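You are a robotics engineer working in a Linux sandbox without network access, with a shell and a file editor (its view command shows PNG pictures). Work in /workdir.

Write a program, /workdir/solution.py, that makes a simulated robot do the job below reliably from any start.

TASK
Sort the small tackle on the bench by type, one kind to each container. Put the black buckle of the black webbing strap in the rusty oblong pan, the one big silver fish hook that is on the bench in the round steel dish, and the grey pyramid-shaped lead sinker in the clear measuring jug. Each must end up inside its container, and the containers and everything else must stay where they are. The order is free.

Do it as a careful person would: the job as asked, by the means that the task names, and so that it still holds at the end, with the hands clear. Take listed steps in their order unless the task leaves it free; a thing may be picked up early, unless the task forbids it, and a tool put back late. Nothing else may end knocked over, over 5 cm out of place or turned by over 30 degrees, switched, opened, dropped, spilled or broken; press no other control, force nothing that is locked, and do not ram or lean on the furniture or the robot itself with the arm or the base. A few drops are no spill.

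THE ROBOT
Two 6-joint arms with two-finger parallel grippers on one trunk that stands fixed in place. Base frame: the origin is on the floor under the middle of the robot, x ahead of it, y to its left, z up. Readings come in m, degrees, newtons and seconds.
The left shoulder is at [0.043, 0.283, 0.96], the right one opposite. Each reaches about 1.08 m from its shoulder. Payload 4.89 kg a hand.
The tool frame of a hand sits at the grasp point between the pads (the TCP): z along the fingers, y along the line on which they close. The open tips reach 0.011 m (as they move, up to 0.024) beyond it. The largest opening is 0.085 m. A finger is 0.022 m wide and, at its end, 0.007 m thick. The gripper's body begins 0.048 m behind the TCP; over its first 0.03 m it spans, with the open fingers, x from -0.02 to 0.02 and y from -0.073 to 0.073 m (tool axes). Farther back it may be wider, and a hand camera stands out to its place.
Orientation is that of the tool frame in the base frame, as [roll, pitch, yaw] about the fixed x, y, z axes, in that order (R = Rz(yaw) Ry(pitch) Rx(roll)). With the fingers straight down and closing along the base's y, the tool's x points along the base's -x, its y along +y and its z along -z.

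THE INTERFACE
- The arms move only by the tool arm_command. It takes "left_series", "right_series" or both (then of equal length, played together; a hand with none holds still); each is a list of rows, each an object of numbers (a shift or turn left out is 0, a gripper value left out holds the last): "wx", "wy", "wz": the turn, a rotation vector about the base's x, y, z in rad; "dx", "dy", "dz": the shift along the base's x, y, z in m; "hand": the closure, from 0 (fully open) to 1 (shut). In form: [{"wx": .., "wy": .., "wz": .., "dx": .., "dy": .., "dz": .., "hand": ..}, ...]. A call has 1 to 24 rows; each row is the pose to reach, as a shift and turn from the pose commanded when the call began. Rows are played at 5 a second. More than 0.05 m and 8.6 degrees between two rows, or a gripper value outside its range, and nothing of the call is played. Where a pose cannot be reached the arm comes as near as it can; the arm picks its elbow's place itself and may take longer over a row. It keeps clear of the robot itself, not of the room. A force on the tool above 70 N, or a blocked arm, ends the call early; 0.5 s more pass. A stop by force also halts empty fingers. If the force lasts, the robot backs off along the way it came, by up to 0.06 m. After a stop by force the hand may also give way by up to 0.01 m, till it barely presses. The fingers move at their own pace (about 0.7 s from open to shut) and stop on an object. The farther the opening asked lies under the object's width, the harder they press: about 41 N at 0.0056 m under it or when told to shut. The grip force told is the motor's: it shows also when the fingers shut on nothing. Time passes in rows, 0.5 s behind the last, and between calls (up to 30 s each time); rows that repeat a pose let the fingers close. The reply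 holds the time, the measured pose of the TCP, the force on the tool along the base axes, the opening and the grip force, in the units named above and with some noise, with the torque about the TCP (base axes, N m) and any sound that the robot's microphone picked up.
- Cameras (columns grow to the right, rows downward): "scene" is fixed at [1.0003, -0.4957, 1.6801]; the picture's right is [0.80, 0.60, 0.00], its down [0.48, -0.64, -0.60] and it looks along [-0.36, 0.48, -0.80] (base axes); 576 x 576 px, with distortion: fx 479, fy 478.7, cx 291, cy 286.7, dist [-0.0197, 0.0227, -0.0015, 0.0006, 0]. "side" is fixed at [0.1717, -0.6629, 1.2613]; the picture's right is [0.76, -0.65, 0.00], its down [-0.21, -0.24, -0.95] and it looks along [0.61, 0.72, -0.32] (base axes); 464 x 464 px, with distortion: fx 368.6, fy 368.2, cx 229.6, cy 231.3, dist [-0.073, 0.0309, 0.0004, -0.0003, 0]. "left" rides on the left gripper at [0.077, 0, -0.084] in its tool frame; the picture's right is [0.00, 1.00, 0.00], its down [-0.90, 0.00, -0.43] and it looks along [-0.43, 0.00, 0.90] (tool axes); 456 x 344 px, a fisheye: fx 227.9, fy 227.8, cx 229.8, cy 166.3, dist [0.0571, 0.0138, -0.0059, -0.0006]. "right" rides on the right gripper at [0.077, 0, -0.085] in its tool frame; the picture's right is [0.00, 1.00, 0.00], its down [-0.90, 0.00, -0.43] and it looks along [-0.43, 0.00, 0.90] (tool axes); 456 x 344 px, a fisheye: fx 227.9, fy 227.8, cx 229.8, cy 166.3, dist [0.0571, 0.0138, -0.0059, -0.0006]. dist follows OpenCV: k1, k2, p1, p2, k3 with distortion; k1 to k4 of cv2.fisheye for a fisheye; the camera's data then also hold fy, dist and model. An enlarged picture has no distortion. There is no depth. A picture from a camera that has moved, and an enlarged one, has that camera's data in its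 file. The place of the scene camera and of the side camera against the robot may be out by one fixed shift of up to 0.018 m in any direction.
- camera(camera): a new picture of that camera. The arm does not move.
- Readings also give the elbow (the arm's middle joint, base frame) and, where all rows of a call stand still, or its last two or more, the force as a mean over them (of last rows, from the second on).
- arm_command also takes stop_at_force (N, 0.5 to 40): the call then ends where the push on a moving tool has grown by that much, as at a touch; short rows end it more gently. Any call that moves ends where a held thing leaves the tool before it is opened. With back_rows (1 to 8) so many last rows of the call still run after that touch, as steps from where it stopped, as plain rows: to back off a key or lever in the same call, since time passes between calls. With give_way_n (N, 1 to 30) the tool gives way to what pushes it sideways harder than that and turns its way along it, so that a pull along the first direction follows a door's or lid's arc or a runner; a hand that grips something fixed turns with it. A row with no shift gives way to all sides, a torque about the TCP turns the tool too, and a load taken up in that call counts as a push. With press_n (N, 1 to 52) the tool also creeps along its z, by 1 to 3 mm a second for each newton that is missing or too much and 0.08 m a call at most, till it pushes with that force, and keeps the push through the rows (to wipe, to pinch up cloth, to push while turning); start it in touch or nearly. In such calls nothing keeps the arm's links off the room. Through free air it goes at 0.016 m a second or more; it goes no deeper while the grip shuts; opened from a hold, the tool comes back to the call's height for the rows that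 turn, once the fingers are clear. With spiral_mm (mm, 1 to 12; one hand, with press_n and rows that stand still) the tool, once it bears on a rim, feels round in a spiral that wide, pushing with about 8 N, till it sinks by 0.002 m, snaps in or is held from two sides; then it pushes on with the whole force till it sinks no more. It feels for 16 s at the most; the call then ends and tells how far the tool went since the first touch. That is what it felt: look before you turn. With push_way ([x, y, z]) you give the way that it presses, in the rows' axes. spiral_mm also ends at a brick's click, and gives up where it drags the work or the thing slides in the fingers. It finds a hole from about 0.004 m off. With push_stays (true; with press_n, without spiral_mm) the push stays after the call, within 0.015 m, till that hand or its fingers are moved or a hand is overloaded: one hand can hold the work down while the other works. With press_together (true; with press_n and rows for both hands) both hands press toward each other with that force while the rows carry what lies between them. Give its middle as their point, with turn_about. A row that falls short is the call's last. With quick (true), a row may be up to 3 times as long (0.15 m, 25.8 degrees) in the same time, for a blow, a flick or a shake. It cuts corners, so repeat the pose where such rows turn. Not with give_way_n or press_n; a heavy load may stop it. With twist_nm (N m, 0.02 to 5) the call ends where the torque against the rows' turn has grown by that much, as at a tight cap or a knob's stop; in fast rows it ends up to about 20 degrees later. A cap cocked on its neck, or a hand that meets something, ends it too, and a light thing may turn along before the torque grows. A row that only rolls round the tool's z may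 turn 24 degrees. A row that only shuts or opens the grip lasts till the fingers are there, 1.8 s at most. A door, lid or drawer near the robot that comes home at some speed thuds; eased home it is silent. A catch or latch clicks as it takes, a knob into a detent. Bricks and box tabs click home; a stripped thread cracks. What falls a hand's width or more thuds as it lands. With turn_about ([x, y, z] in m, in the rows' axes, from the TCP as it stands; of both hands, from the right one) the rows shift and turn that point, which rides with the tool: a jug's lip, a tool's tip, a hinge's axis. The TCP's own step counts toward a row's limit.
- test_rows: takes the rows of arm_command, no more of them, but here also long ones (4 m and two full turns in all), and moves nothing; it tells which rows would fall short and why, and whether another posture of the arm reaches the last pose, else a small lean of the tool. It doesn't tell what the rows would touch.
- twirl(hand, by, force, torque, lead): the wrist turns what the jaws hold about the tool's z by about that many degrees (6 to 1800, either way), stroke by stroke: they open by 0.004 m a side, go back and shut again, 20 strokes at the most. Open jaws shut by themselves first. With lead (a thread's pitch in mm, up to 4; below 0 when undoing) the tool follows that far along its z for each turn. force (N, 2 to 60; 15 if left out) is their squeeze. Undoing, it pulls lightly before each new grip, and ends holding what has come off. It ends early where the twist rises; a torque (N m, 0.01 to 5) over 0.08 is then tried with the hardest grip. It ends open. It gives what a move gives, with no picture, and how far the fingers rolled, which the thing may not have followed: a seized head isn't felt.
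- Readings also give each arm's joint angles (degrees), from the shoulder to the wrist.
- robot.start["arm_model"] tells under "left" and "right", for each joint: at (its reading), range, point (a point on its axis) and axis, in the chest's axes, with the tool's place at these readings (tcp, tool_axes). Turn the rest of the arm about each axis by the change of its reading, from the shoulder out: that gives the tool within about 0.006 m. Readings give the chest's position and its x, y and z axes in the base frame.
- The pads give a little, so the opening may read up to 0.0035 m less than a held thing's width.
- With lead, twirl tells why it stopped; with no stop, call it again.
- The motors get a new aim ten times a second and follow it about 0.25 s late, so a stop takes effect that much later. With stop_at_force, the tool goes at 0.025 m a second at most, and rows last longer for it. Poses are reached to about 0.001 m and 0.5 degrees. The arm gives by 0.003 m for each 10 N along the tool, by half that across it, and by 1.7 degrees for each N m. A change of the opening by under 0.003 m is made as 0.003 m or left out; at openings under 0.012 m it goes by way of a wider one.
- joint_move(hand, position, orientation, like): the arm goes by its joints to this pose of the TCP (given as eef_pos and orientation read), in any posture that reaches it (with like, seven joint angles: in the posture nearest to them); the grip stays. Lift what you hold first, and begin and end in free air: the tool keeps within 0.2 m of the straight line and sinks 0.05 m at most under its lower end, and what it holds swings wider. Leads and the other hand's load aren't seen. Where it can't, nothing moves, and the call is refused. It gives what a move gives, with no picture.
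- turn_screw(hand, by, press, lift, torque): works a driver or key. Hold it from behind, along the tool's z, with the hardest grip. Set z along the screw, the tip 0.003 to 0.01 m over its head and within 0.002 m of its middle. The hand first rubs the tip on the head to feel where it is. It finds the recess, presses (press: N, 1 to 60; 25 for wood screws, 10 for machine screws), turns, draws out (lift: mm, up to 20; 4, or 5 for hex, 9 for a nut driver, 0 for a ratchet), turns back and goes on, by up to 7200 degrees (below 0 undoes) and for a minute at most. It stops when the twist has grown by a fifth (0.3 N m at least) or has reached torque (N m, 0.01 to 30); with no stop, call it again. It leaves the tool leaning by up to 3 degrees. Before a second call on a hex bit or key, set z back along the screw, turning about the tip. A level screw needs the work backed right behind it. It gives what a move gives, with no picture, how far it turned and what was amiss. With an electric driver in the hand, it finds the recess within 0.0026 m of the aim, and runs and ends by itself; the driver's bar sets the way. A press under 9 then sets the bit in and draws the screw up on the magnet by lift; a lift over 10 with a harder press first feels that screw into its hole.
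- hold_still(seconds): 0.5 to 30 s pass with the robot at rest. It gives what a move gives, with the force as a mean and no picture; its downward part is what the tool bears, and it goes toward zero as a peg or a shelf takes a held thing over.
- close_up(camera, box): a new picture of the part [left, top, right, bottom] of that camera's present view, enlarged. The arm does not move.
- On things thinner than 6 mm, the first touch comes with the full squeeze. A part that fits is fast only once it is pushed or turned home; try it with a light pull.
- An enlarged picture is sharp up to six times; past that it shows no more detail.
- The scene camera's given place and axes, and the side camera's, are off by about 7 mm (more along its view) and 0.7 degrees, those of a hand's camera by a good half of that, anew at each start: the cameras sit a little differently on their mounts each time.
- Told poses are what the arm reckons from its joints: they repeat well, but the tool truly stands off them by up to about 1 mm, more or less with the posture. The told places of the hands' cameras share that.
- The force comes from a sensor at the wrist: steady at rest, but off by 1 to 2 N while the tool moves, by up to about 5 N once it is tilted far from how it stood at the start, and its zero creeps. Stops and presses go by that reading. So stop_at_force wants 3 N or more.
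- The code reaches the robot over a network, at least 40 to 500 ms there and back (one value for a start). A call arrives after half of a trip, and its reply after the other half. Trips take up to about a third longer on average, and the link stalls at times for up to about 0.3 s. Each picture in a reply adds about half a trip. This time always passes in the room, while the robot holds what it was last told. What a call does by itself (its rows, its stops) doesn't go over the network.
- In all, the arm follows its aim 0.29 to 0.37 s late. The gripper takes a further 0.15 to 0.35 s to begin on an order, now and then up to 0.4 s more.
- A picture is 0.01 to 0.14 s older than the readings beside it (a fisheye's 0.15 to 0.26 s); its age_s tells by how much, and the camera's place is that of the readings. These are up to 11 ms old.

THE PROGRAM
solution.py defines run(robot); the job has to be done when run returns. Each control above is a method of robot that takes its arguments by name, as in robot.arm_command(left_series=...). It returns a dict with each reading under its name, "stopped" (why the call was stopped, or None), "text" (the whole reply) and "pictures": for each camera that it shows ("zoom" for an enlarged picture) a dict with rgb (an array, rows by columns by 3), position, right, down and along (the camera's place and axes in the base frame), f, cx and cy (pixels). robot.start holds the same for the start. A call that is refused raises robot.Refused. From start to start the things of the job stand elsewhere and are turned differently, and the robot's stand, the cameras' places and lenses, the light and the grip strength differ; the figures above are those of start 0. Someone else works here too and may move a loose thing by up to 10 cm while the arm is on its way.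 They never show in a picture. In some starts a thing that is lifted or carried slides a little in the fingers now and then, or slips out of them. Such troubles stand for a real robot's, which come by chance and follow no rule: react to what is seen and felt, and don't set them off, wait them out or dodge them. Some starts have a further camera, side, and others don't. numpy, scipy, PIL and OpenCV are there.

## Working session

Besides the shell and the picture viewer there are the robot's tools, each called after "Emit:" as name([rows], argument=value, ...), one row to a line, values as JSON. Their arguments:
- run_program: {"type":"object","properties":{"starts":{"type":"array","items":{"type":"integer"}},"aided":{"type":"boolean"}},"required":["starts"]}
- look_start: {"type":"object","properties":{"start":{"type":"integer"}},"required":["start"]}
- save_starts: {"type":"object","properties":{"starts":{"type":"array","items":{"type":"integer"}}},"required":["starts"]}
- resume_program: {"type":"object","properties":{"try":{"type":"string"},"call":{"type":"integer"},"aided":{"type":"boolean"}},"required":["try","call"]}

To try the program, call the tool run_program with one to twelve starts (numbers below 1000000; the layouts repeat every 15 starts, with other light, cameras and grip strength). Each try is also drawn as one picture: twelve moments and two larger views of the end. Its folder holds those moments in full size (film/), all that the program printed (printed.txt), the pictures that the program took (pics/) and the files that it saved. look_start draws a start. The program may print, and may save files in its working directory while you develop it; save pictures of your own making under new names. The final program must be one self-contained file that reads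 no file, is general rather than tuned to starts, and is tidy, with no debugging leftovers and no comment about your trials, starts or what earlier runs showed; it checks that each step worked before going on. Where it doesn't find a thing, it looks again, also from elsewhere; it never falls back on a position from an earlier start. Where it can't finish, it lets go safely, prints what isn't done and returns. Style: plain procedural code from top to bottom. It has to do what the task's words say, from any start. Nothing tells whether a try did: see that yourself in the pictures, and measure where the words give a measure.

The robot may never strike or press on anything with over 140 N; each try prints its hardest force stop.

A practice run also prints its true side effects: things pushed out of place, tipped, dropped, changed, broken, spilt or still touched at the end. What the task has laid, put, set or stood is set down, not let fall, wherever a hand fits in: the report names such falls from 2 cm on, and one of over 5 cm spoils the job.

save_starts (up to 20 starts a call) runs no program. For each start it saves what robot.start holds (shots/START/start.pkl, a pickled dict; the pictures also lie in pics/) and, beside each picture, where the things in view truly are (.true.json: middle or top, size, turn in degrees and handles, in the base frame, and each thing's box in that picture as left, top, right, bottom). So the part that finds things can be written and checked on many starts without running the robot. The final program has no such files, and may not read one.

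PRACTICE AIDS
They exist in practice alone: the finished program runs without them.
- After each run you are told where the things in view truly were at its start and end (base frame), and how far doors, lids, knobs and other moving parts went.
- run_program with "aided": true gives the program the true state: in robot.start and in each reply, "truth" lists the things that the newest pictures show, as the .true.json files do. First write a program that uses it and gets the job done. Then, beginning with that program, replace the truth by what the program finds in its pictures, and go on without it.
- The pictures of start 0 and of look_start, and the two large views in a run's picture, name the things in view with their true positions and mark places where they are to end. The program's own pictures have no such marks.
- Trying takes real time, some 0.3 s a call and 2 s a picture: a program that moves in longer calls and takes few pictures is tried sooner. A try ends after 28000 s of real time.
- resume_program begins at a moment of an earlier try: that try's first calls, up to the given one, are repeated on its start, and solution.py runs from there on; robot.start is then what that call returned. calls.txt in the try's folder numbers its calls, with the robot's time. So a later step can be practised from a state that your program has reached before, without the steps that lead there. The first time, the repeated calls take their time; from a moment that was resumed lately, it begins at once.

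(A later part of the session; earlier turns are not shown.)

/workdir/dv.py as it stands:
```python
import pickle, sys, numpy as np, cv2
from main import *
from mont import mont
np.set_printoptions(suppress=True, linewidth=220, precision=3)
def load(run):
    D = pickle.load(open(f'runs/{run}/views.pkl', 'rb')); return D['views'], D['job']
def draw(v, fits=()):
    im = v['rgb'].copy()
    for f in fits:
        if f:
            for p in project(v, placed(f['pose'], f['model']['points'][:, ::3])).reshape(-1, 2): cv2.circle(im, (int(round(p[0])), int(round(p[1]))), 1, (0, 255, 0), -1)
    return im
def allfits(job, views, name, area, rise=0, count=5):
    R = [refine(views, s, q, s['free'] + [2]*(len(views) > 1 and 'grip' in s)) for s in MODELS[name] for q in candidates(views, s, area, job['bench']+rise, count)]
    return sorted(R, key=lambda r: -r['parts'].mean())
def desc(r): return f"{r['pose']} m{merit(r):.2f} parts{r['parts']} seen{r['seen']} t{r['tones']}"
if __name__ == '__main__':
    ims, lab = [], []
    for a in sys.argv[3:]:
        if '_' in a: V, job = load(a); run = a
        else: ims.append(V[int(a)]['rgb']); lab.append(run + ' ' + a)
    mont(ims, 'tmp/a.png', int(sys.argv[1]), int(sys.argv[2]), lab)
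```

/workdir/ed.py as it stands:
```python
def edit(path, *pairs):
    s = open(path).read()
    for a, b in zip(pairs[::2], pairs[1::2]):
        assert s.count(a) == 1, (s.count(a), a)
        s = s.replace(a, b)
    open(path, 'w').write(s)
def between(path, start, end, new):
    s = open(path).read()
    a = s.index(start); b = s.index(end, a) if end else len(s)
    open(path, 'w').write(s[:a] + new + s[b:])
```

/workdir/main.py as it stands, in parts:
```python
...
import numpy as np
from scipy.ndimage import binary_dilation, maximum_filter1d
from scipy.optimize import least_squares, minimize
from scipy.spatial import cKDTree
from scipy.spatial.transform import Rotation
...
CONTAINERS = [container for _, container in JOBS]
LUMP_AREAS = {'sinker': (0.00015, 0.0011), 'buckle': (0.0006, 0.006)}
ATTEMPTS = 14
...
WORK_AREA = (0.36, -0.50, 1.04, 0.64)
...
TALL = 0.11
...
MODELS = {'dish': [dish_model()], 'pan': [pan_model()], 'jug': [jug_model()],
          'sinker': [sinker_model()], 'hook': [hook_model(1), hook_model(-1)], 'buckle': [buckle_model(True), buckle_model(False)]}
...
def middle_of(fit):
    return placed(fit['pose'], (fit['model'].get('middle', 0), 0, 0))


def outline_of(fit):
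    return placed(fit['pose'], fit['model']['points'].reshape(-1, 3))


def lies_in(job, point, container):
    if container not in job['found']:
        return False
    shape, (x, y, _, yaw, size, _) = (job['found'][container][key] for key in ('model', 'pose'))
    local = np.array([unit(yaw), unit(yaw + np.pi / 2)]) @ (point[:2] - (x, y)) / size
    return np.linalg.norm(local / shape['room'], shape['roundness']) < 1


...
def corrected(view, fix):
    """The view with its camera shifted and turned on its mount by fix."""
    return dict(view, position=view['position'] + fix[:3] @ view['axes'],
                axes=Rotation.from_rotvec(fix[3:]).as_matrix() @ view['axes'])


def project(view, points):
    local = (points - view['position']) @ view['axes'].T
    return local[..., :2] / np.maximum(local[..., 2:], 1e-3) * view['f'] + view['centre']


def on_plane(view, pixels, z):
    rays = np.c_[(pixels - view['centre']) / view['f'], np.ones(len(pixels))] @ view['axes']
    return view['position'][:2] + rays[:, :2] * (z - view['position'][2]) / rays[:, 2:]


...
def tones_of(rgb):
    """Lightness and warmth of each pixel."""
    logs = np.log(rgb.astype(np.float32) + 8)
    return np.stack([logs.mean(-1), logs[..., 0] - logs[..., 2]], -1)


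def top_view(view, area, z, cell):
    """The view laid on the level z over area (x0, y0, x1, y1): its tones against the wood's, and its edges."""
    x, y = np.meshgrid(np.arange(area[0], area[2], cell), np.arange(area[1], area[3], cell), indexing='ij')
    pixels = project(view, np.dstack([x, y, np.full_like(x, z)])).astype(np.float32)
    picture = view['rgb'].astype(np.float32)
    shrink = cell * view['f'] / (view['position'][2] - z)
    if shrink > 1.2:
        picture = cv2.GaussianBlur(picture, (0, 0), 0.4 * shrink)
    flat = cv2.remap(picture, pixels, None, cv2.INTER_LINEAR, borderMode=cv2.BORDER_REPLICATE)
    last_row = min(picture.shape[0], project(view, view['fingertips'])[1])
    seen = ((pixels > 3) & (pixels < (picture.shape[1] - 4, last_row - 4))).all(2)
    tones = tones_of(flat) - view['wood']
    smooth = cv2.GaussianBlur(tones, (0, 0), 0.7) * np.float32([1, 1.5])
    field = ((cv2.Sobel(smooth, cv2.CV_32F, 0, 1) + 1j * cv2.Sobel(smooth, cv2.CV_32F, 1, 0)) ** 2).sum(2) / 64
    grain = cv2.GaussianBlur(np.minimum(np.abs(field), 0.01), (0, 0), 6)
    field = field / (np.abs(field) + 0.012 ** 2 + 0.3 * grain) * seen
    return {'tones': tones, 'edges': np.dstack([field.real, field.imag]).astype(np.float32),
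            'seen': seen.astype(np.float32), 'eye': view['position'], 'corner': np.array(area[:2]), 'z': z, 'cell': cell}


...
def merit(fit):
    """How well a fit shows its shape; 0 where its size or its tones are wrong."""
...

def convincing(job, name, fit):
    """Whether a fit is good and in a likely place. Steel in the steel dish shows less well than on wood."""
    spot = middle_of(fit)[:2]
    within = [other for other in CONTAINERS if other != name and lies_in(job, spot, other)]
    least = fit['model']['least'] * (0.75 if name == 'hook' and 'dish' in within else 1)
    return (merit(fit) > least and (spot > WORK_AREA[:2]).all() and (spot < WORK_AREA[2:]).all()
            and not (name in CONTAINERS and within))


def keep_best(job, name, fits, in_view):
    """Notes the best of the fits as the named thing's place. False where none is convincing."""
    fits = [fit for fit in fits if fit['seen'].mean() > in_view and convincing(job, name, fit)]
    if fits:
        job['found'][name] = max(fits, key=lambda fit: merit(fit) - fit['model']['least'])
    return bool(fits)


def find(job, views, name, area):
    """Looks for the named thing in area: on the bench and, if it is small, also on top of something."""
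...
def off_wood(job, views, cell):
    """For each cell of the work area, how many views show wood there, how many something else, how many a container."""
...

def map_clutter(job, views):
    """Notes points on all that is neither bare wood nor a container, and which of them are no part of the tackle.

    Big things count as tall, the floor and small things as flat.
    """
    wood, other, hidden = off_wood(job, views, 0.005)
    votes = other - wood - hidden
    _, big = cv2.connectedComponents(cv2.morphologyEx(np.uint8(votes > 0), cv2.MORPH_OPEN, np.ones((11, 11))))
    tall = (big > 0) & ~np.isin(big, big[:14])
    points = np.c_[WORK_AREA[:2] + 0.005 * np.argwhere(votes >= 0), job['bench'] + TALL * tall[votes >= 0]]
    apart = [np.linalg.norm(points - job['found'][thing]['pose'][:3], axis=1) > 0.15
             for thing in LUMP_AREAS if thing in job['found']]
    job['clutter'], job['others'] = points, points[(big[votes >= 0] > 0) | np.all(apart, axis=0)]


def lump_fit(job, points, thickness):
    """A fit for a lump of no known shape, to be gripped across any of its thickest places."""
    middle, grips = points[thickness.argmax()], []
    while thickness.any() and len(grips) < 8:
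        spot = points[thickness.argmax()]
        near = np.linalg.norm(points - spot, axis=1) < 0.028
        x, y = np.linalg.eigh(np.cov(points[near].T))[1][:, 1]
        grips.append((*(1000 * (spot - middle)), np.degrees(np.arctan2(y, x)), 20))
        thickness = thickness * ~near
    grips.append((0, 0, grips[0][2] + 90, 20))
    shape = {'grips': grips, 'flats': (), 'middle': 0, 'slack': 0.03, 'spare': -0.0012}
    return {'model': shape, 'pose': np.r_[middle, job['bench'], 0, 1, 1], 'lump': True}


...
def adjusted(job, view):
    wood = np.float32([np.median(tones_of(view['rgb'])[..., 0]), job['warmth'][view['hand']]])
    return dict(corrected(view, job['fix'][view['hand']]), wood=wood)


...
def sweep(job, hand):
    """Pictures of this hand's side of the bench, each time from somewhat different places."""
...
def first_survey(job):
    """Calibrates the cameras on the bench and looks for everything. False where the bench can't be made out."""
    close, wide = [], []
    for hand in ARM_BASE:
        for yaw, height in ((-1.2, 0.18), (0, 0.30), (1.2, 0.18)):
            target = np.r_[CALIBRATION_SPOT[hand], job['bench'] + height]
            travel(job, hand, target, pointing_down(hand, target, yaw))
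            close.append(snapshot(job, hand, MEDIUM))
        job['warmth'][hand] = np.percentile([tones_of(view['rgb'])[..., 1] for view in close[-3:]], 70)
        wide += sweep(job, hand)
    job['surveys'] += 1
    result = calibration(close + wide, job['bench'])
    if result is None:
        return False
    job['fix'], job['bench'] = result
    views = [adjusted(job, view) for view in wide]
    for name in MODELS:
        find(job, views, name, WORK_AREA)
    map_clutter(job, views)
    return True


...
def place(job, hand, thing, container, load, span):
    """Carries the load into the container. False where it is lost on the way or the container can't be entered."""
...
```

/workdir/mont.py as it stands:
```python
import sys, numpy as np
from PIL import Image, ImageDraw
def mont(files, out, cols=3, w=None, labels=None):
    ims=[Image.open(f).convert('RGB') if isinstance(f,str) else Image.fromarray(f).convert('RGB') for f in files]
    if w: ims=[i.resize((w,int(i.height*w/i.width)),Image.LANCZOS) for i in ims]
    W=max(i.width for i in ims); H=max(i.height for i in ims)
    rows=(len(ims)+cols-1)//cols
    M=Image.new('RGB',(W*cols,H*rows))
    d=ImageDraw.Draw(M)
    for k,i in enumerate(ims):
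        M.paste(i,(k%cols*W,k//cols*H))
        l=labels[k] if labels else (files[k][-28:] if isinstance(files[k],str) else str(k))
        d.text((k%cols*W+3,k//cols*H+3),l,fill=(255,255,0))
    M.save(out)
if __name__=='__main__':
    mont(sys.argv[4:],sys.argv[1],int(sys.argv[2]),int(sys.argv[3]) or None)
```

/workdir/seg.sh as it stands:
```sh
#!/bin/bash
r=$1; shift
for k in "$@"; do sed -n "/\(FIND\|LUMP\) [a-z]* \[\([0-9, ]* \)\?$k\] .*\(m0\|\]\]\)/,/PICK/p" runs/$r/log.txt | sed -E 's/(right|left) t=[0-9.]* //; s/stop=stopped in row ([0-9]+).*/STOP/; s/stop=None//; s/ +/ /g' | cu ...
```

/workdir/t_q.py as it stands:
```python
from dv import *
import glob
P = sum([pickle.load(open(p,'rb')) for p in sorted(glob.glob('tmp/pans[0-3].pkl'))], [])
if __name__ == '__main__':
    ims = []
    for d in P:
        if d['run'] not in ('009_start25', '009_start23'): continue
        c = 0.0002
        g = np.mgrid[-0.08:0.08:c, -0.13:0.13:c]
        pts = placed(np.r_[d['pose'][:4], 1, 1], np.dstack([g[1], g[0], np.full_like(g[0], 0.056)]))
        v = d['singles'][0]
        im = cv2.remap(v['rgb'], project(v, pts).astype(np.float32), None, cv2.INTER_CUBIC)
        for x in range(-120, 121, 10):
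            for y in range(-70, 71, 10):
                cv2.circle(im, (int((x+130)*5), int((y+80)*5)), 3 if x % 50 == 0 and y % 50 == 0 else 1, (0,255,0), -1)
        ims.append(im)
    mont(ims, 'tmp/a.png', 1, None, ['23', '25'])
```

View /workdir/tmp/a.png

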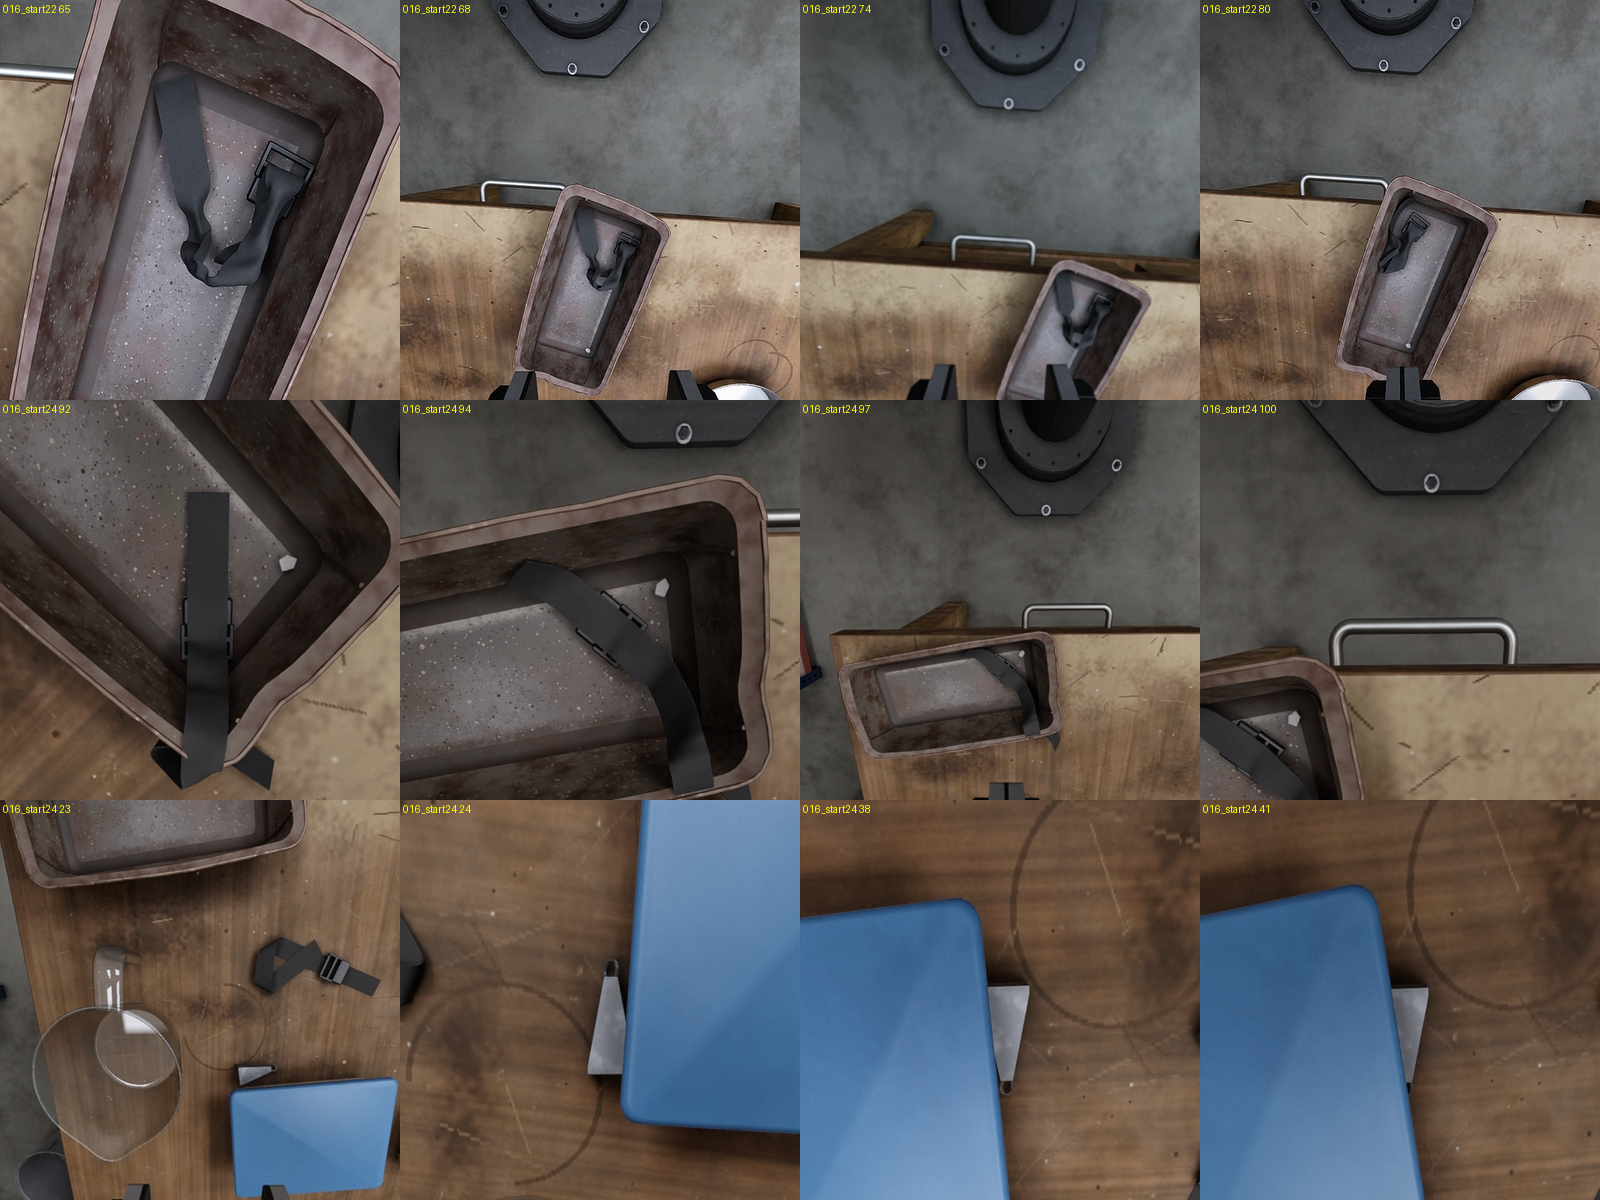

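```bash
cd /workdir && ls runs | tr '\n' ' '; ls runs/*/views.pkl; ls tmp/*.pkl; cat > t_y.py <<'E'
from dv import *
import re, glob
rows=[]
for p in sorted(glob.glob('runs/*/log.txt')):
    run=p.split('/')[1]
    for l in open(p):
        m=re.match(r'FIND sinker \[([\d, ]+)\] \[[^\]]*\] \[([^\]]*)\] m(\S+) \[[^\]]*\] \[([^\]]*)\]',l)
        if m: rows.append((float(m.group(4).split()[0]), float(m.group(4).split()[1]), float(m.group(3)), run, m.group(1).split(',')[0]))
rows.sort()
print(len(rows)); print(rows[:25]); print(np.percentile([r[0] for r in rows],[5,25,50,75,95]))
E
python t_y.py; bash seg.sh 016_start24 152 168 | grep grip; cat t_x.py; cat data.py
```

```text
002_start0 003_start0 004_start1 004_start2 005_start0 005_start1 005_start2 005_start3 006_start10 006_start11 006_start12 006_start13 006_start14 006_start18 006_start4 006_start5 006_start6 006_start7 006_start8 006_start9 007_start20 007_start21 008_start20 008_start21 009_start22 009_start23 009_start24 009_start25 009_start26 009_start27 009_start28 009_start29 010_start21 010_start29 011_start28 011_start29 011_start30 011_start31 012_start32 012_start33 012_start34 012_start35 013_start32 013_start33 013_start34 013_start35 014_start31 014_start34 014_start35 015_start25 015_start26 015_start27 015_start30 016_start21 016_start22 016_start23 016_start24 016_start28 runs/004_start1/views.pkl
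runs/004_start2/views.pkl
runs/005_start0/views.pkl
runs/005_start1/views.pkl
runs/005_start2/views.pkl
runs/005_start3/views.pkl
runs/006_start10/views.pkl
runs/006_start11/views.pkl
runs/006_start12/views.pkl
runs/006_start13/views.pkl
runs/006_start14/views.pkl
runs/006_start18/views.pkl
runs/006_start4/views.pkl
runs/006_start5/views.pkl
runs/006_start6/views.pkl
runs/006_start7/views.pkl
runs/006_start8/views.pkl
runs/006_start9/views.pkl
runs/008_start21/views.pkl
runs/009_start22/views.pkl
runs/009_start23/views.pkl
runs/009_start24/views.pkl
runs/009_start25/views.pkl
runs/009_start26/views.pkl
runs/009_start27/views.pkl
runs/009_start29/views.pkl
runs/010_start21/views.pkl
runs/010_start29/views.pkl
runs/011_start28/views.pkl
runs/011_start29/views.pkl
runs/011_start30/views.pkl
runs/011_start31/views.pkl
runs/014_start31/views.pkl
runs/014_start34/views.pkl
runs/014_start35/views.pkl
runs/015_start27/views.pkl
runs/015_start30/views.pkl
runs/016_start21/views.pkl
runs/016_start22/views.pkl
runs/016_start23/views.pkl
runs/016_start24/views.pkl
runs/016_start28/views.pkl
tmp/B0.pkl
tmp/B1.pkl
tmp/B2.pkl
tmp/LU0.pkl
tmp/LU1.pkl
tmp/LU2.pkl
tmp/LU3.pkl
tmp/cal.pkl
tmp/pans0.pkl
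tmp/pans1.pkl
tmp/pans2.pkl
tmp/pans3.pkl
tmp/pans4.pkl
325
[(-0.71, -0.57, 0.55, '016_start21', '139'), (-0.45, -0.56, 0.56, '016_start21', '143'), (-0.45, -0.53, 0.61, '016_start24', '156'), (-0.41, -0.57, 0.57, '016_start21', '117'), (-0.41, -0.57, 0.61, '016_start21', '113'), (-0.4, -0.58, 0.61, '015_start30', '23'), (-0.38, -0.54, 0.57, '016_start24', '157'), (-0.2, -0.63, 0.73, '015_start30', '16'), (-0.2, -0.63, 0.74, '011_start30', '16'), (-0.16, -0.61, 0.73, '015_start30', '24'), (-0.12, -0.58, 0.63, '016_start24', '161'), (-0.08, -0.59, 0.64, '016_start24', '148'), (-0.08, -0.58, 0.68, '016_start24', '164'), (-0.07, -0.59, 0.7, '016_start24', '141'), (-0.07, -0.58, 0.62, '016_start24', '144'), (-0.06, -0.59, 0.7, '016_start24', '65'), (-0.06, -0.52, 0.67, '012_start34', '16'), (-0.06, -0.52, 0.68, '013_start34', '16'), (-0.03, -0.54, 0.65, '012_start33', '39'), (-0.02, -0.59, 0.62, '016_start24', '68'), (-0.02, -0.58, 0.75, '016_start24', '62'), (-0.01, -0.72, 0.74, '011_start29', '16'), (-0.01, -0.59, 0.76, '016_start24', '53'), (0.0, -0.72, 0.74, '009_start29', '16'), (0.0, -0.58, 0.65, '015_start26', '234')]
[-0.06   0.13   0.22   0.35   0.578]
 grip p=[ 0.8116 -0.1596 0.3364] o=[174.9, 3.0, 134.0] F=[0.1, -0.2, -0.3] gap=0.0619 gf=0.1 
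 grip p=[ 0.5679 -0.0538 0.0272] o=[179.6, -17.0, -151.0] F=[-0.8, 0.0, 0.6] gap=0.0007 gf=49.4 
 grip p=[ 0.8166 -0.1532 0.3374] o=[174.9, 2.8, 134.2] F=[0.2, -0.3, -0.7] gap=0.0623 gf=0.1 
 grip p=[ 0.6589 -0.1417 0.027 ] o=[-180.0, 17.0, 110.4] F=[-2.0, 0.4, 2.0] gap=0.0018 gf=50.4 
from t_q import *
import time
from multiprocessing import Pool
def one(d):
    out = []; t = time.process_time()
    for s in MODELS['buckle']:
        R = sorted([refine(d['survey'], s, q, s['free']) for q in candidates(d['survey'], s, WORK_AREA, d['bench'], 16)], key=lambda r: -merit(r)); b = R[0]
        other = [r for r in R if np.linalg.norm(r['pose'][:2]-b['pose'][:2]) > 0.008]
        out.append(f"{b['pose'][:2]} m{merit(b):.2f} t{b['tones'].round(2)} 2nd {merit(other[0]):.2f} {other[0]['pose'][:2]} {time.process_time()-t:.0f}s")
    return d['run'][-2:] + ' ' + ' | '.join(out)
if __name__ == '__main__':
    cv2.setNumThreads(0)
    with Pool(2) as p:
        for l in p.imap(one, P): print(l)
import pickle, glob, numpy as np
def load(path):
    D = pickle.load(open(path + '/views.pkl', 'rb'))
    for v in D['views']:
        v['axes'] = np.array([v['right'], v['down'], v['along']]); v['centre'] = np.array([v['cx'], v['cy']])
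    return D
RUNS = sorted(glob.glob('runs/005_*') + glob.glob('runs/006_*'))
from vision import corrected, project
CAL = pickle.load(open('tmp/cal.pkl', 'rb'))
def fixed(path):
    D = load(path); fix, z = CAL[path]
    V = []
    for v in D['views']:
        w = corrected(v, fix[v['hand']])
        p, R = v['tool']
        w['clear'] = min(w['rgb'].shape[0], project(w, p + R @ [0.012, 0, 0.026])[1])
        V.append(w)
    D['views'] = V; D['z'] = z
    return D
NAMES = {'hook': 'big fishing hook', 'sinker': 'small lead pyramid sinker', 'buckle': 'strap buckle', 'pan': 'rusty loaf pan', 'dish': 'steel parts dish', 'jug': 'measuring jug'}
def u(a): return np.array([np.cos(np.radians(a)), np.sin(np.radians(a))])
def truth(kind, t):
    c = np.array(t['centre'][:2]); yaw = t['yaw']
    if kind == 'hook': k = t['size'][0]/0.075; return c + k*(-0.0211*u(yaw) + 0.0026*u(yaw+90)), yaw
    if kind == 'sinker': k = t['size'][1]/0.05; return c + k*0.0155*u(yaw+90), yaw-90
    if kind == 'jug': return c - 0.0145*u(yaw), yaw
    return c, yaw
```

```bash
cd /workdir && cat t_q.py | head -30; cat > t_y.py <<'E'
from dv import *
import glob
ims=[];lab=[]
for run in ['016_start21','016_start22','016_start23','016_start24','016_start28','015_start27','015_start30','014_start31','014_start34','014_start35','011_start29','009_start25']:
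    V, job = load(run)
    views=[V[i] for i in (3,4,5,6,10,11,12,13)]
    wood, other, hidden = off_wood(job, views, 0.005)
    votes = other - wood - hidden
    _, big = cv2.connectedComponents(cv2.morphologyEx(np.uint8(votes > 0), cv2.MORPH_OPEN, np.ones((11, 11))))
    tall = (big > 0) & ~np.isin(big, big[:14])
    im=np.zeros(votes.shape+(3,),np.uint8); im[votes<0]=(160,110,60); im[votes>0]=(255,255,255); im[big>0]=(90,90,90); im[tall]=(0,0,255); im[(hidden>wood+other)]=(0,160,0)
    ims.append(cv2.resize(im,None,fx=2,fy=2,interpolation=cv2.INTER_NEAREST)); lab.append(run)
from PIL import Image
Image.fromarray(np.vstack([np.hstack(ims[i:i+3]) for i in range(0,12,3)])).save('tmp/a.png')
E
python t_y.py
```

```text
from dv import *
import glob
P = sum([pickle.load(open(p,'rb')) for p in sorted(glob.glob('tmp/pans[0-3].pkl'))], [])
if __name__ == '__main__':
    ims = []
    for d in P:
        if d['run'] not in ('009_start25', '009_start23'): continue
        c = 0.0002
        g = np.mgrid[-0.08:0.08:c, -0.13:0.13:c]
        pts = placed(np.r_[d['pose'][:4], 1, 1], np.dstack([g[1], g[0], np.full_like(g[0], 0.056)]))
        v = d['singles'][0]
        im = cv2.remap(v['rgb'], project(v, pts).astype(np.float32), None, cv2.INTER_CUBIC)
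        for x in range(-120, 121, 10):
            for y in range(-70, 71, 10):
                cv2.circle(im, (int((x+130)*5), int((y+80)*5)), 3 if x % 50 == 0 and y % 50 == 0 else 1, (0,255,0), -1)
        ims.append(im)
    mont(ims, 'tmp/a.png', 1, None, ['23', '25'])
```

View /workdir/tmp/a.png

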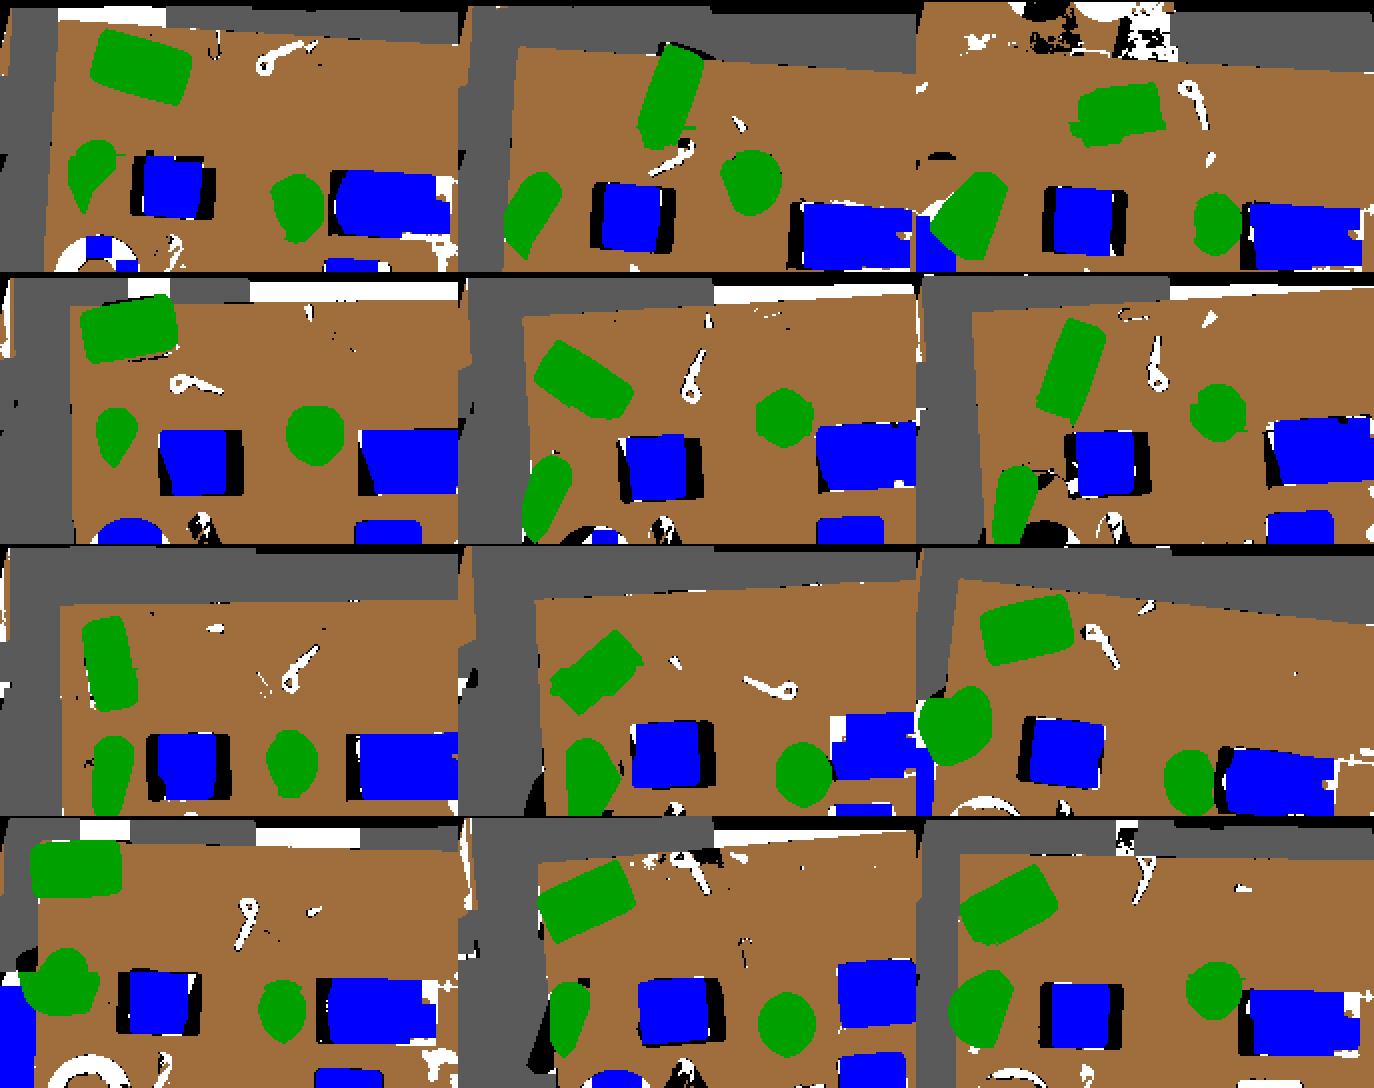

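```bash
cd /workdir && cat > t_y.py <<'E'
from dv import *
import glob
ims=[];lab=[]
for run,ids in [('016_start23',(3,7,8,10,13)),('011_start29',(3,10,13))]:
    V, job = load(run); print(job['warmth'])
    for i in ids:
        ims.append(V[i]['rgb']); lab.append(run+' '+str(i))
        w=tones_of(V[i]['rgb'])[...,1]; print(i, np.percentile(w,[5,20,35,50,65,80,95]))
mont(ims,'tmp/a.png',4,380,lab)
for p in sorted(glob.glob('runs/0[01][0189456]_*/views.pkl')):
    run=p.split('/')[1]
    if run<'008': continue
    V, job = load(run); out=[]
    for i,pt in ((3,(0.39,0.15)),(13,(0.39,-0.3))):
        v=V[i]; px=project(v,np.array([[pt[0]+a,pt[1]+b,job['bench']] for a in (0,.01,.02) for b in np.arange(-.1,.1,.01)]))
        w=cv2.blur(tones_of(v['rgb'])[...,1],(5,5)); px=np.clip(px.astype(int),0,np.array(w.shape[::-1])-1)
        out.append('%.2f/%.2f'%(job['warmth'][v['hand']],np.median(w[px[:,1],px[:,0]])))
    print(run,*out,end=' | ')
E
python t_y.py
```

```text
{'left': np.float32(0.24715233), 'right': np.float32(0.27494335)}
3 [-0.182 -0.088 -0.068  0.082  0.193  0.244  0.32 ]
7 [-0.021  0.071  0.147  0.22   0.276  0.329  0.413]
8 [-0.038  0.072  0.188  0.241  0.288  0.345  0.405]
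10 [-0.109 -0.008  0.009  0.078  0.234  0.343  0.41 ]
13 [-0.095  0.     0.012  0.028  0.228  0.344  0.414]
{'left': np.float32(0.54856586), 'right': np.float32(0.6931472)}
3 [-0.076  0.085  0.352  0.449  0.503  0.563  0.651]
10 [0.    0.115 0.147 0.38  0.547 0.637 0.73 ]
13 [0.015 0.117 0.132 0.147 0.187 0.508 0.736]
008_start21 0.50/0.06 0.53/0.08 | 009_start22 0.37/-0.12 0.26/-0.06 | 009_start23 0.25/-0.20 0.28/0.02 | 009_start24 0.43/0.02 0.51/0.08 | 009_start25 0.36/-0.06 0.48/0.15 | 009_start26 0.53/-0.04 0.56/0.10 | 009_start27 0.46/-0.07 0.52/0.06 | 009_start29 0.55/-0.05 0.69/0.14 | 010_start21 0.50/0.04 0.53/0.08 | 010_start29 0.55/-0.05 0.69/0.14 | 011_start28 0.48/-0.00 0.52/0.12 | 011_start29 0.55/-0.05 0.69/0.14 | 011_start30 0.54/-0.02 0.60/0.15 | 011_start31 0.19/-0.25 0.43/0.04 | 014_start31 0.19/-0.25 0.43/0.04 | 014_start34 0.41/-0.04 0.54/0.19 | 014_start35 0.37/-0.07 0.44/0.04 | 015_start27 0.46/-0.07 0.52/0.06 | 015_start30 0.54/-0.02 0.60/0.15 | 016_start21 0.50/0.04 0.53/0.08 | 016_start22 0.37/-0.13 0.26/-0.05 | 016_start23 0.25/-0.20 0.27/0.02 | 016_start24 0.43/0.02 0.51/0.08 | 016_start28 0.49/0.01 0.52/0.12 | 
```

View /workdir/tmp/a.png

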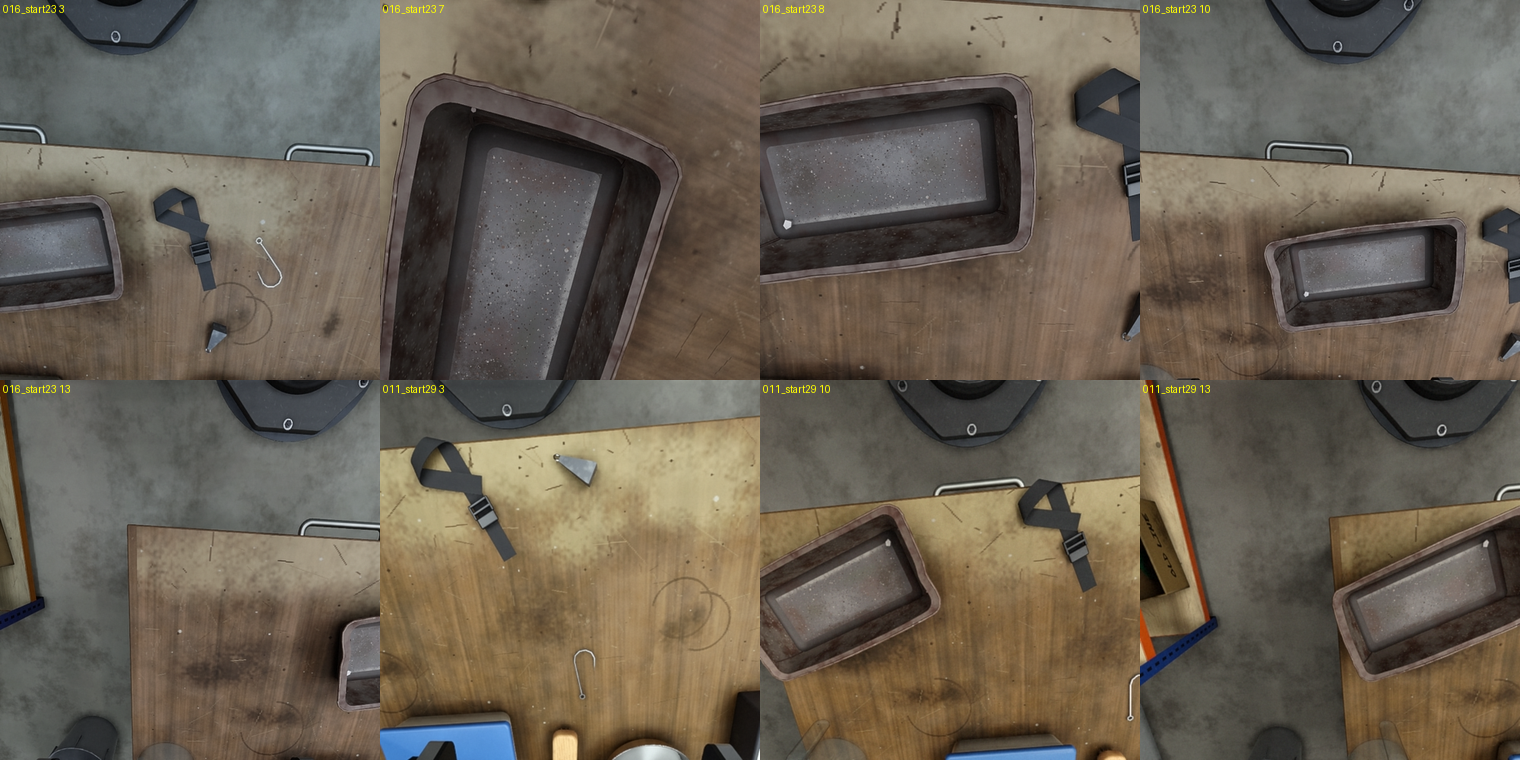

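```bash
cd /workdir && cp main.py main_old3.py && cat > t_y.py <<'E'
from t_q import *
for d in P:
    out=[]
    for h,vs in (('l',d['survey'][:4]),('r',d['survey'][4:])):
        W=[cv2.blur(tones_of(v['rgb'])[...,1],(3,3)) for v in vs]
        wood=np.percentile(W,80); floor=np.median(W[0][:len(W[0])//8])
        sh=[top_view(dict(v,wood=np.float32([0,0])),(0.52,-0.2,0.72,0.5),d['bench'],0.003) for v in vs]
        ref=np.concatenate([s['tones'][...,1][s['seen']>0] for s in sh]); ref=ref[ref>(wood+floor)/2]
        out.append(f"old {vs[0]['wood'][1]:.2f} new {wood:.2f} ref {np.median(ref):.2f} floor {floor:.2f} c {wood-floor:.2f}")
    print(d['run'][-2:], ' | '.join(out))
print(vs[0]['rgb'].shape, on_plane(vs[0], np.array([[200,0],[200,len(W[0])//8]]), 0.8), d.keys())
E
python t_y.py
```

```text
21 old 0.50 new 0.55 ref 0.48 floor 0.08 c 0.47 | old 0.53 new 0.52 ref 0.46 floor 0.05 c 0.48
22 old 0.37 new 0.42 ref 0.35 floor -0.03 c 0.46 | old 0.26 new 0.39 ref 0.32 floor -0.07 c 0.46
23 old 0.25 new 0.27 ref 0.22 floor -0.09 c 0.37 | old 0.28 new 0.38 ref 0.31 floor -0.01 c 0.38
24 old 0.43 new 0.50 ref 0.43 floor 0.03 c 0.46 | old 0.51 new 0.51 ref 0.46 floor 0.04 c 0.46
25 old 0.36 new 0.43 ref 0.35 floor 0.04 c 0.39 | old 0.48 new 0.50 ref 0.43 floor 0.12 c 0.37
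26 old 0.53 new 0.56 ref 0.50 floor 0.06 c 0.51 | old 0.56 new 0.58 ref 0.49 floor 0.07 c 0.51
27 old 0.46 new 0.51 ref 0.45 floor 0.02 c 0.49 | old 0.52 new 0.52 ref 0.46 floor 0.02 c 0.50
29 old 0.55 new 0.59 ref 0.52 floor 0.03 c 0.55 | old 0.69 new 0.66 ref 0.63 floor 0.10 c 0.56
28 old 0.48 new 0.53 ref 0.46 floor 0.09 c 0.44 | old 0.52 new 0.52 ref 0.46 floor 0.09 c 0.43
29 old 0.55 new 0.58 ref 0.52 floor 0.03 c 0.55 | old 0.69 new 0.66 ref 0.63 floor 0.10 c 0.56
30 old 0.54 new 0.59 ref 0.51 floor 0.08 c 0.51 | old 0.60 new 0.60 ref 0.53 floor 0.09 c 0.50
31 old 0.19 new 0.24 ref 0.18 floor -0.16 c 0.40 | old 0.43 new 0.40 ref 0.36 floor 0.02 c 0.38
32 old 0.49 new 0.52 ref 0.47 floor 0.09 c 0.43 | old 0.50 new 0.51 ref 0.44 floor 0.07 c 0.43
33 old 0.43 new 0.50 ref 0.42 floor 0.05 c 0.45 | old 0.47 new 0.49 ref 0.45 floor 0.06 c 0.43
34 old 0.41 new 0.44 ref 0.39 floor 0.03 c 0.41 | old 0.54 new 0.58 ref 0.50 floor 0.16 c 0.42
35 old 0.37 new 0.39 ref 0.35 floor -0.02 c 0.41 | old 0.44 new 0.45 ref 0.39 floor 0.01 c 0.44
(456, 456, 3) [[ 0.364 -0.069]
 [ 0.401 -0.07 ]] dict_keys(['run', 'survey', 'singles', 'pose', 'bench'])
```

```bash
cd /workdir && cat > e7.py <<'E'
from ed import *
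edit('main.py',
"""def top_view(view, area, z, cell):
""", '''def warmth_scale(views):
    """The warmth of the wood in a hand's sweep, and a factor that evens out its contrast with the floor in front."""
    warmth = np.array([tones_of(view['rgb'])[..., 1] for view in views])
    wood, floor = np.percentile(warmth, 75), np.median(warmth[0, :warmth.shape[1] // 8])
    return wood, 0.43 / max(wood - floor, 0.2)


def top_view(view, area, z, cell):
''',
"tones = tones_of(flat) - view['wood']\n", "tones = (tones_of(flat) - view['wood']) * view['gain']\n",
"""    wood = np.float32([np.median(tones_of(view['rgb'])[..., 0]), job['warmth'][view['hand']]])
    return dict(corrected(view, job['fix'][view['hand']]), wood=wood)
""", """    lightness, (warmth, gain) = np.median(tones_of(view['rgb'])[..., 0]), job['warmth'][view['hand']]
    return dict(corrected(view, job['fix'][view['hand']]), wood=np.float32([lightness, warmth]), gain=np.float32([1, gain]))
""",
"""        job['warmth'][hand] = np.percentile([tones_of(view['rgb'])[..., 1] for view in close[-3:]], 70)
        wide += sweep(job, hand)
""", """        views = sweep(job, hand)
        job['warmth'][hand] = warmth_scale(views)
        wide += views
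""",
"""    views = [adjusted(job, view) for view in wide]
    for name in MODELS:
""", """    views = [adjusted(job, view) for view in wide]
    map_bench(job, views)
    for name in MODELS:
""",
"""def lies_in(job, point, container):
""", """def on_bench(job, points):
    return (points[..., :2] @ job['edges'][:, :2].T + job['edges'][:, 2]).max(-1) < 0.005


def lies_in(job, point, container):
""",
"from scipy.spatial import cKDTree", "from scipy.spatial import ConvexHull, cKDTree",
"from scipy.ndimage import binary_dilation, maximum_filter1d", "from scipy.ndimage import binary_dilation, binary_opening, label, maximum_filter1d",
)
between('main.py', 'def convincing(', 'def keep_best(', '''def convincing(job, name, fit):
    """Whether a fit is good and in a likely place.

    Steel in the steel dish shows less well than on wood, and a dark fold of the strap can look much like the sinker.
    """
    spot, least = middle_of(fit), fit['model']['least']
    within = [other for other in CONTAINERS if other != name and lies_in(job, spot, other)]
    if name in CONTAINERS:
        return merit(fit) > least and on_bench(job, spot) and not within
    if name == 'hook' and 'dish' in within:
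        least *= 0.75
    if name == 'sinker' and fit['tones'][0] < -0.3:
        least *= 1.18
    return merit(fit) > least and (bool(within) or on_bench(job, spot))


''')
between('main.py', 'def map_clutter(', 'def lump_fit(', '''def cell_points(mask, cell):
    return WORK_AREA[:2] + cell * np.dstack(np.indices(mask.shape))


def patches(mask, thinnest):
    """The separate patches of the mask, without what is thinner than so many cells, the biggest first."""
    labels, count = label(binary_opening(mask, np.ones((thinnest, thinnest))))
    return sorted((labels == number + 1 for number in range(count)), key=np.sum, reverse=True)


def map_bench(job, views):
    """Notes the edges of the bench, which is the biggest stretch of wood."""
    wood, other, _ = off_wood(job, views, 0.005)
    job['edges'] = ConvexHull(cell_points(wood, 0.005)[patches(wood > other, 3)[0]]).equations


def map_clutter(job, views):
    """Notes points on all that is neither bare wood nor a container, and which of them are no part of the tackle.

    Big things on the bench count as tall, the floor and small things as flat.
    """
    wood, other, hidden = off_wood(job, views, 0.005)
    grid = cell_points(wood, 0.005)
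    floor = ~on_bench(job, grid)
    tall = binary_opening((other > wood + hidden) & ~floor, np.ones((11, 11)))
    taken = floor | (other >= wood + hidden)
    points = np.c_[grid[taken], job['bench'] + TALL * tall[taken]]
    apart = [np.linalg.norm(points - job['found'][thing]['pose'][:3], axis=1) > 0.15
             for thing in LUMPS if thing in job['found']]
    job['clutter'], job['others'] = points, points[(floor | tall)[taken] | np.all(apart, axis=0)]


''')
s=open('main.py').read().replace('LUMP_AREAS','LUMPS'); open('main.py','w').write(s)
E
python e7.py && cat > t_y.py <<'E'
from t_q import *
from PIL import Image
def regrade(d):
    out=[]
    for vs in (d['survey'][:4],d['survey'][4:]):
        w,g=warmth_scale(vs)
        out+=[dict(v,wood=np.float32([v['wood'][0],w]),gain=np.float32([1,g])) for v in vs]
    return out
def one(d):
    views=regrade(d); job={'bench':d['bench'],'found':{}}
    map_bench(job,views)
    for n in MODELS: find(job,views,n,WORK_AREA)
    map_clutter(job,views)
    im=np.zeros((137,229,3),np.uint8); im[:]=(160,110,60)
    def put(p,c):
        ij=np.clip(np.rint((p[:,:2]-WORK_AREA[:2])/0.005).astype(int),0,(136,228)); im[tuple(ij.T)]=c
    C=job['clutter']; put(C,(255,255,255)); put(job['others'],(0,0,0)); put(C[~on_bench(job,C)],(90,90,90)); put(C[C[:,2]>job['bench']],(0,0,255))
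    for n,f in job['found'].items(): put(outline_of(f),(0,200,0))
    return cv2.resize(im,None,fx=1.7,fy=1.7,interpolation=cv2.INTER_NEAREST), d['run'][-2:]+' '+' '.join(f"{n[0]}{merit(f):.2f}({f['tones'][1]:.2f})".replace('0.','.') for n,f in job['found'].items())
if __name__=='__main__':
    from multiprocessing import Pool
    cv2.setNumThreads(0)
    with Pool(2) as p: R=p.map(one,P)
    print('\n'.join(r[1] for r in R)); ims=[r[0] for r in R]
    Image.fromarray(np.vstack([np.hstack(ims[i:i+4]) for i in range(0,16,4)])).save('tmp/a.png')
E
time python t_y.py
```

```text
21 d.82(-.47) p.66(-.21) j.69(-.21) s.71(-.52) h.59(-.40) b.60(-.52)
22 d.79(-.45) p.63(-.26) j.58(-.20) s.75(-.54) h.63(-.34) b.71(-.56)
23 d.81(-.49) p.72(-.23) j.49(-.09) s.75(-.58) h.61(-.28) b.57(-.60)
24 d.81(-.46) p.63(-.18) j.61(-.22) s.75(-.53) h.62(-.33) b.63(-.50)
25 d.81(-.54) p.65(-.17) j.67(-.24) s.76(-.56) h.55(-.31) b.65(-.57)
26 d.78(-.49) p.65(-.22) j.65(-.19) s.73(-.55) h.65(-.36) b.45(-.52)
27 d.80(-.48) p.68(-.24) j.51(-.20) s.71(-.54) h.60(-.37) b.70(-.53)
29 d.81(-.48) p.70(-.24) j.53(-.16) s.71(-.53) h.63(-.35) b.67(-.51)
28 d.82(-.50) p.70(-.26) j.47(-.21) s.77(-.59) h.60(-.38) b.71(-.56)
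29 d.81(-.48) p.70(-.24) j.52(-.17) s.72(-.53) h.61(-.32) b.68(-.51)
30 d.79(-.49) p.68(-.20) j.59(-.17) s.74(-.54) h.62(-.35) b.68(-.50)
31 d.82(-.44) p.69(-.21) j.48(-.16) s.78(-.57) h.61(-.28) b.62(-.55)
32 d.80(-.48) p.69(-.17) j.65(-.16) s.73(-.53) h.64(-.43) b.72(-.52)
33 d.80(-.49) p.72(-.22) j.50(-.17) s.75(-.56) h.53(-.35) b.71(-.55)
34 d.79(-.51) p.52(-.13) j.59(-.23) s.70(-.57) h.63(-.36) b.62(-.54)
35 d.79(-.48) p.60(-.21) j.69(-.24) s.75(-.54) h.62(-.35) b.65(-.57)
real	6m20.044s
user	11m50.332s
sys	0m18.238s
```

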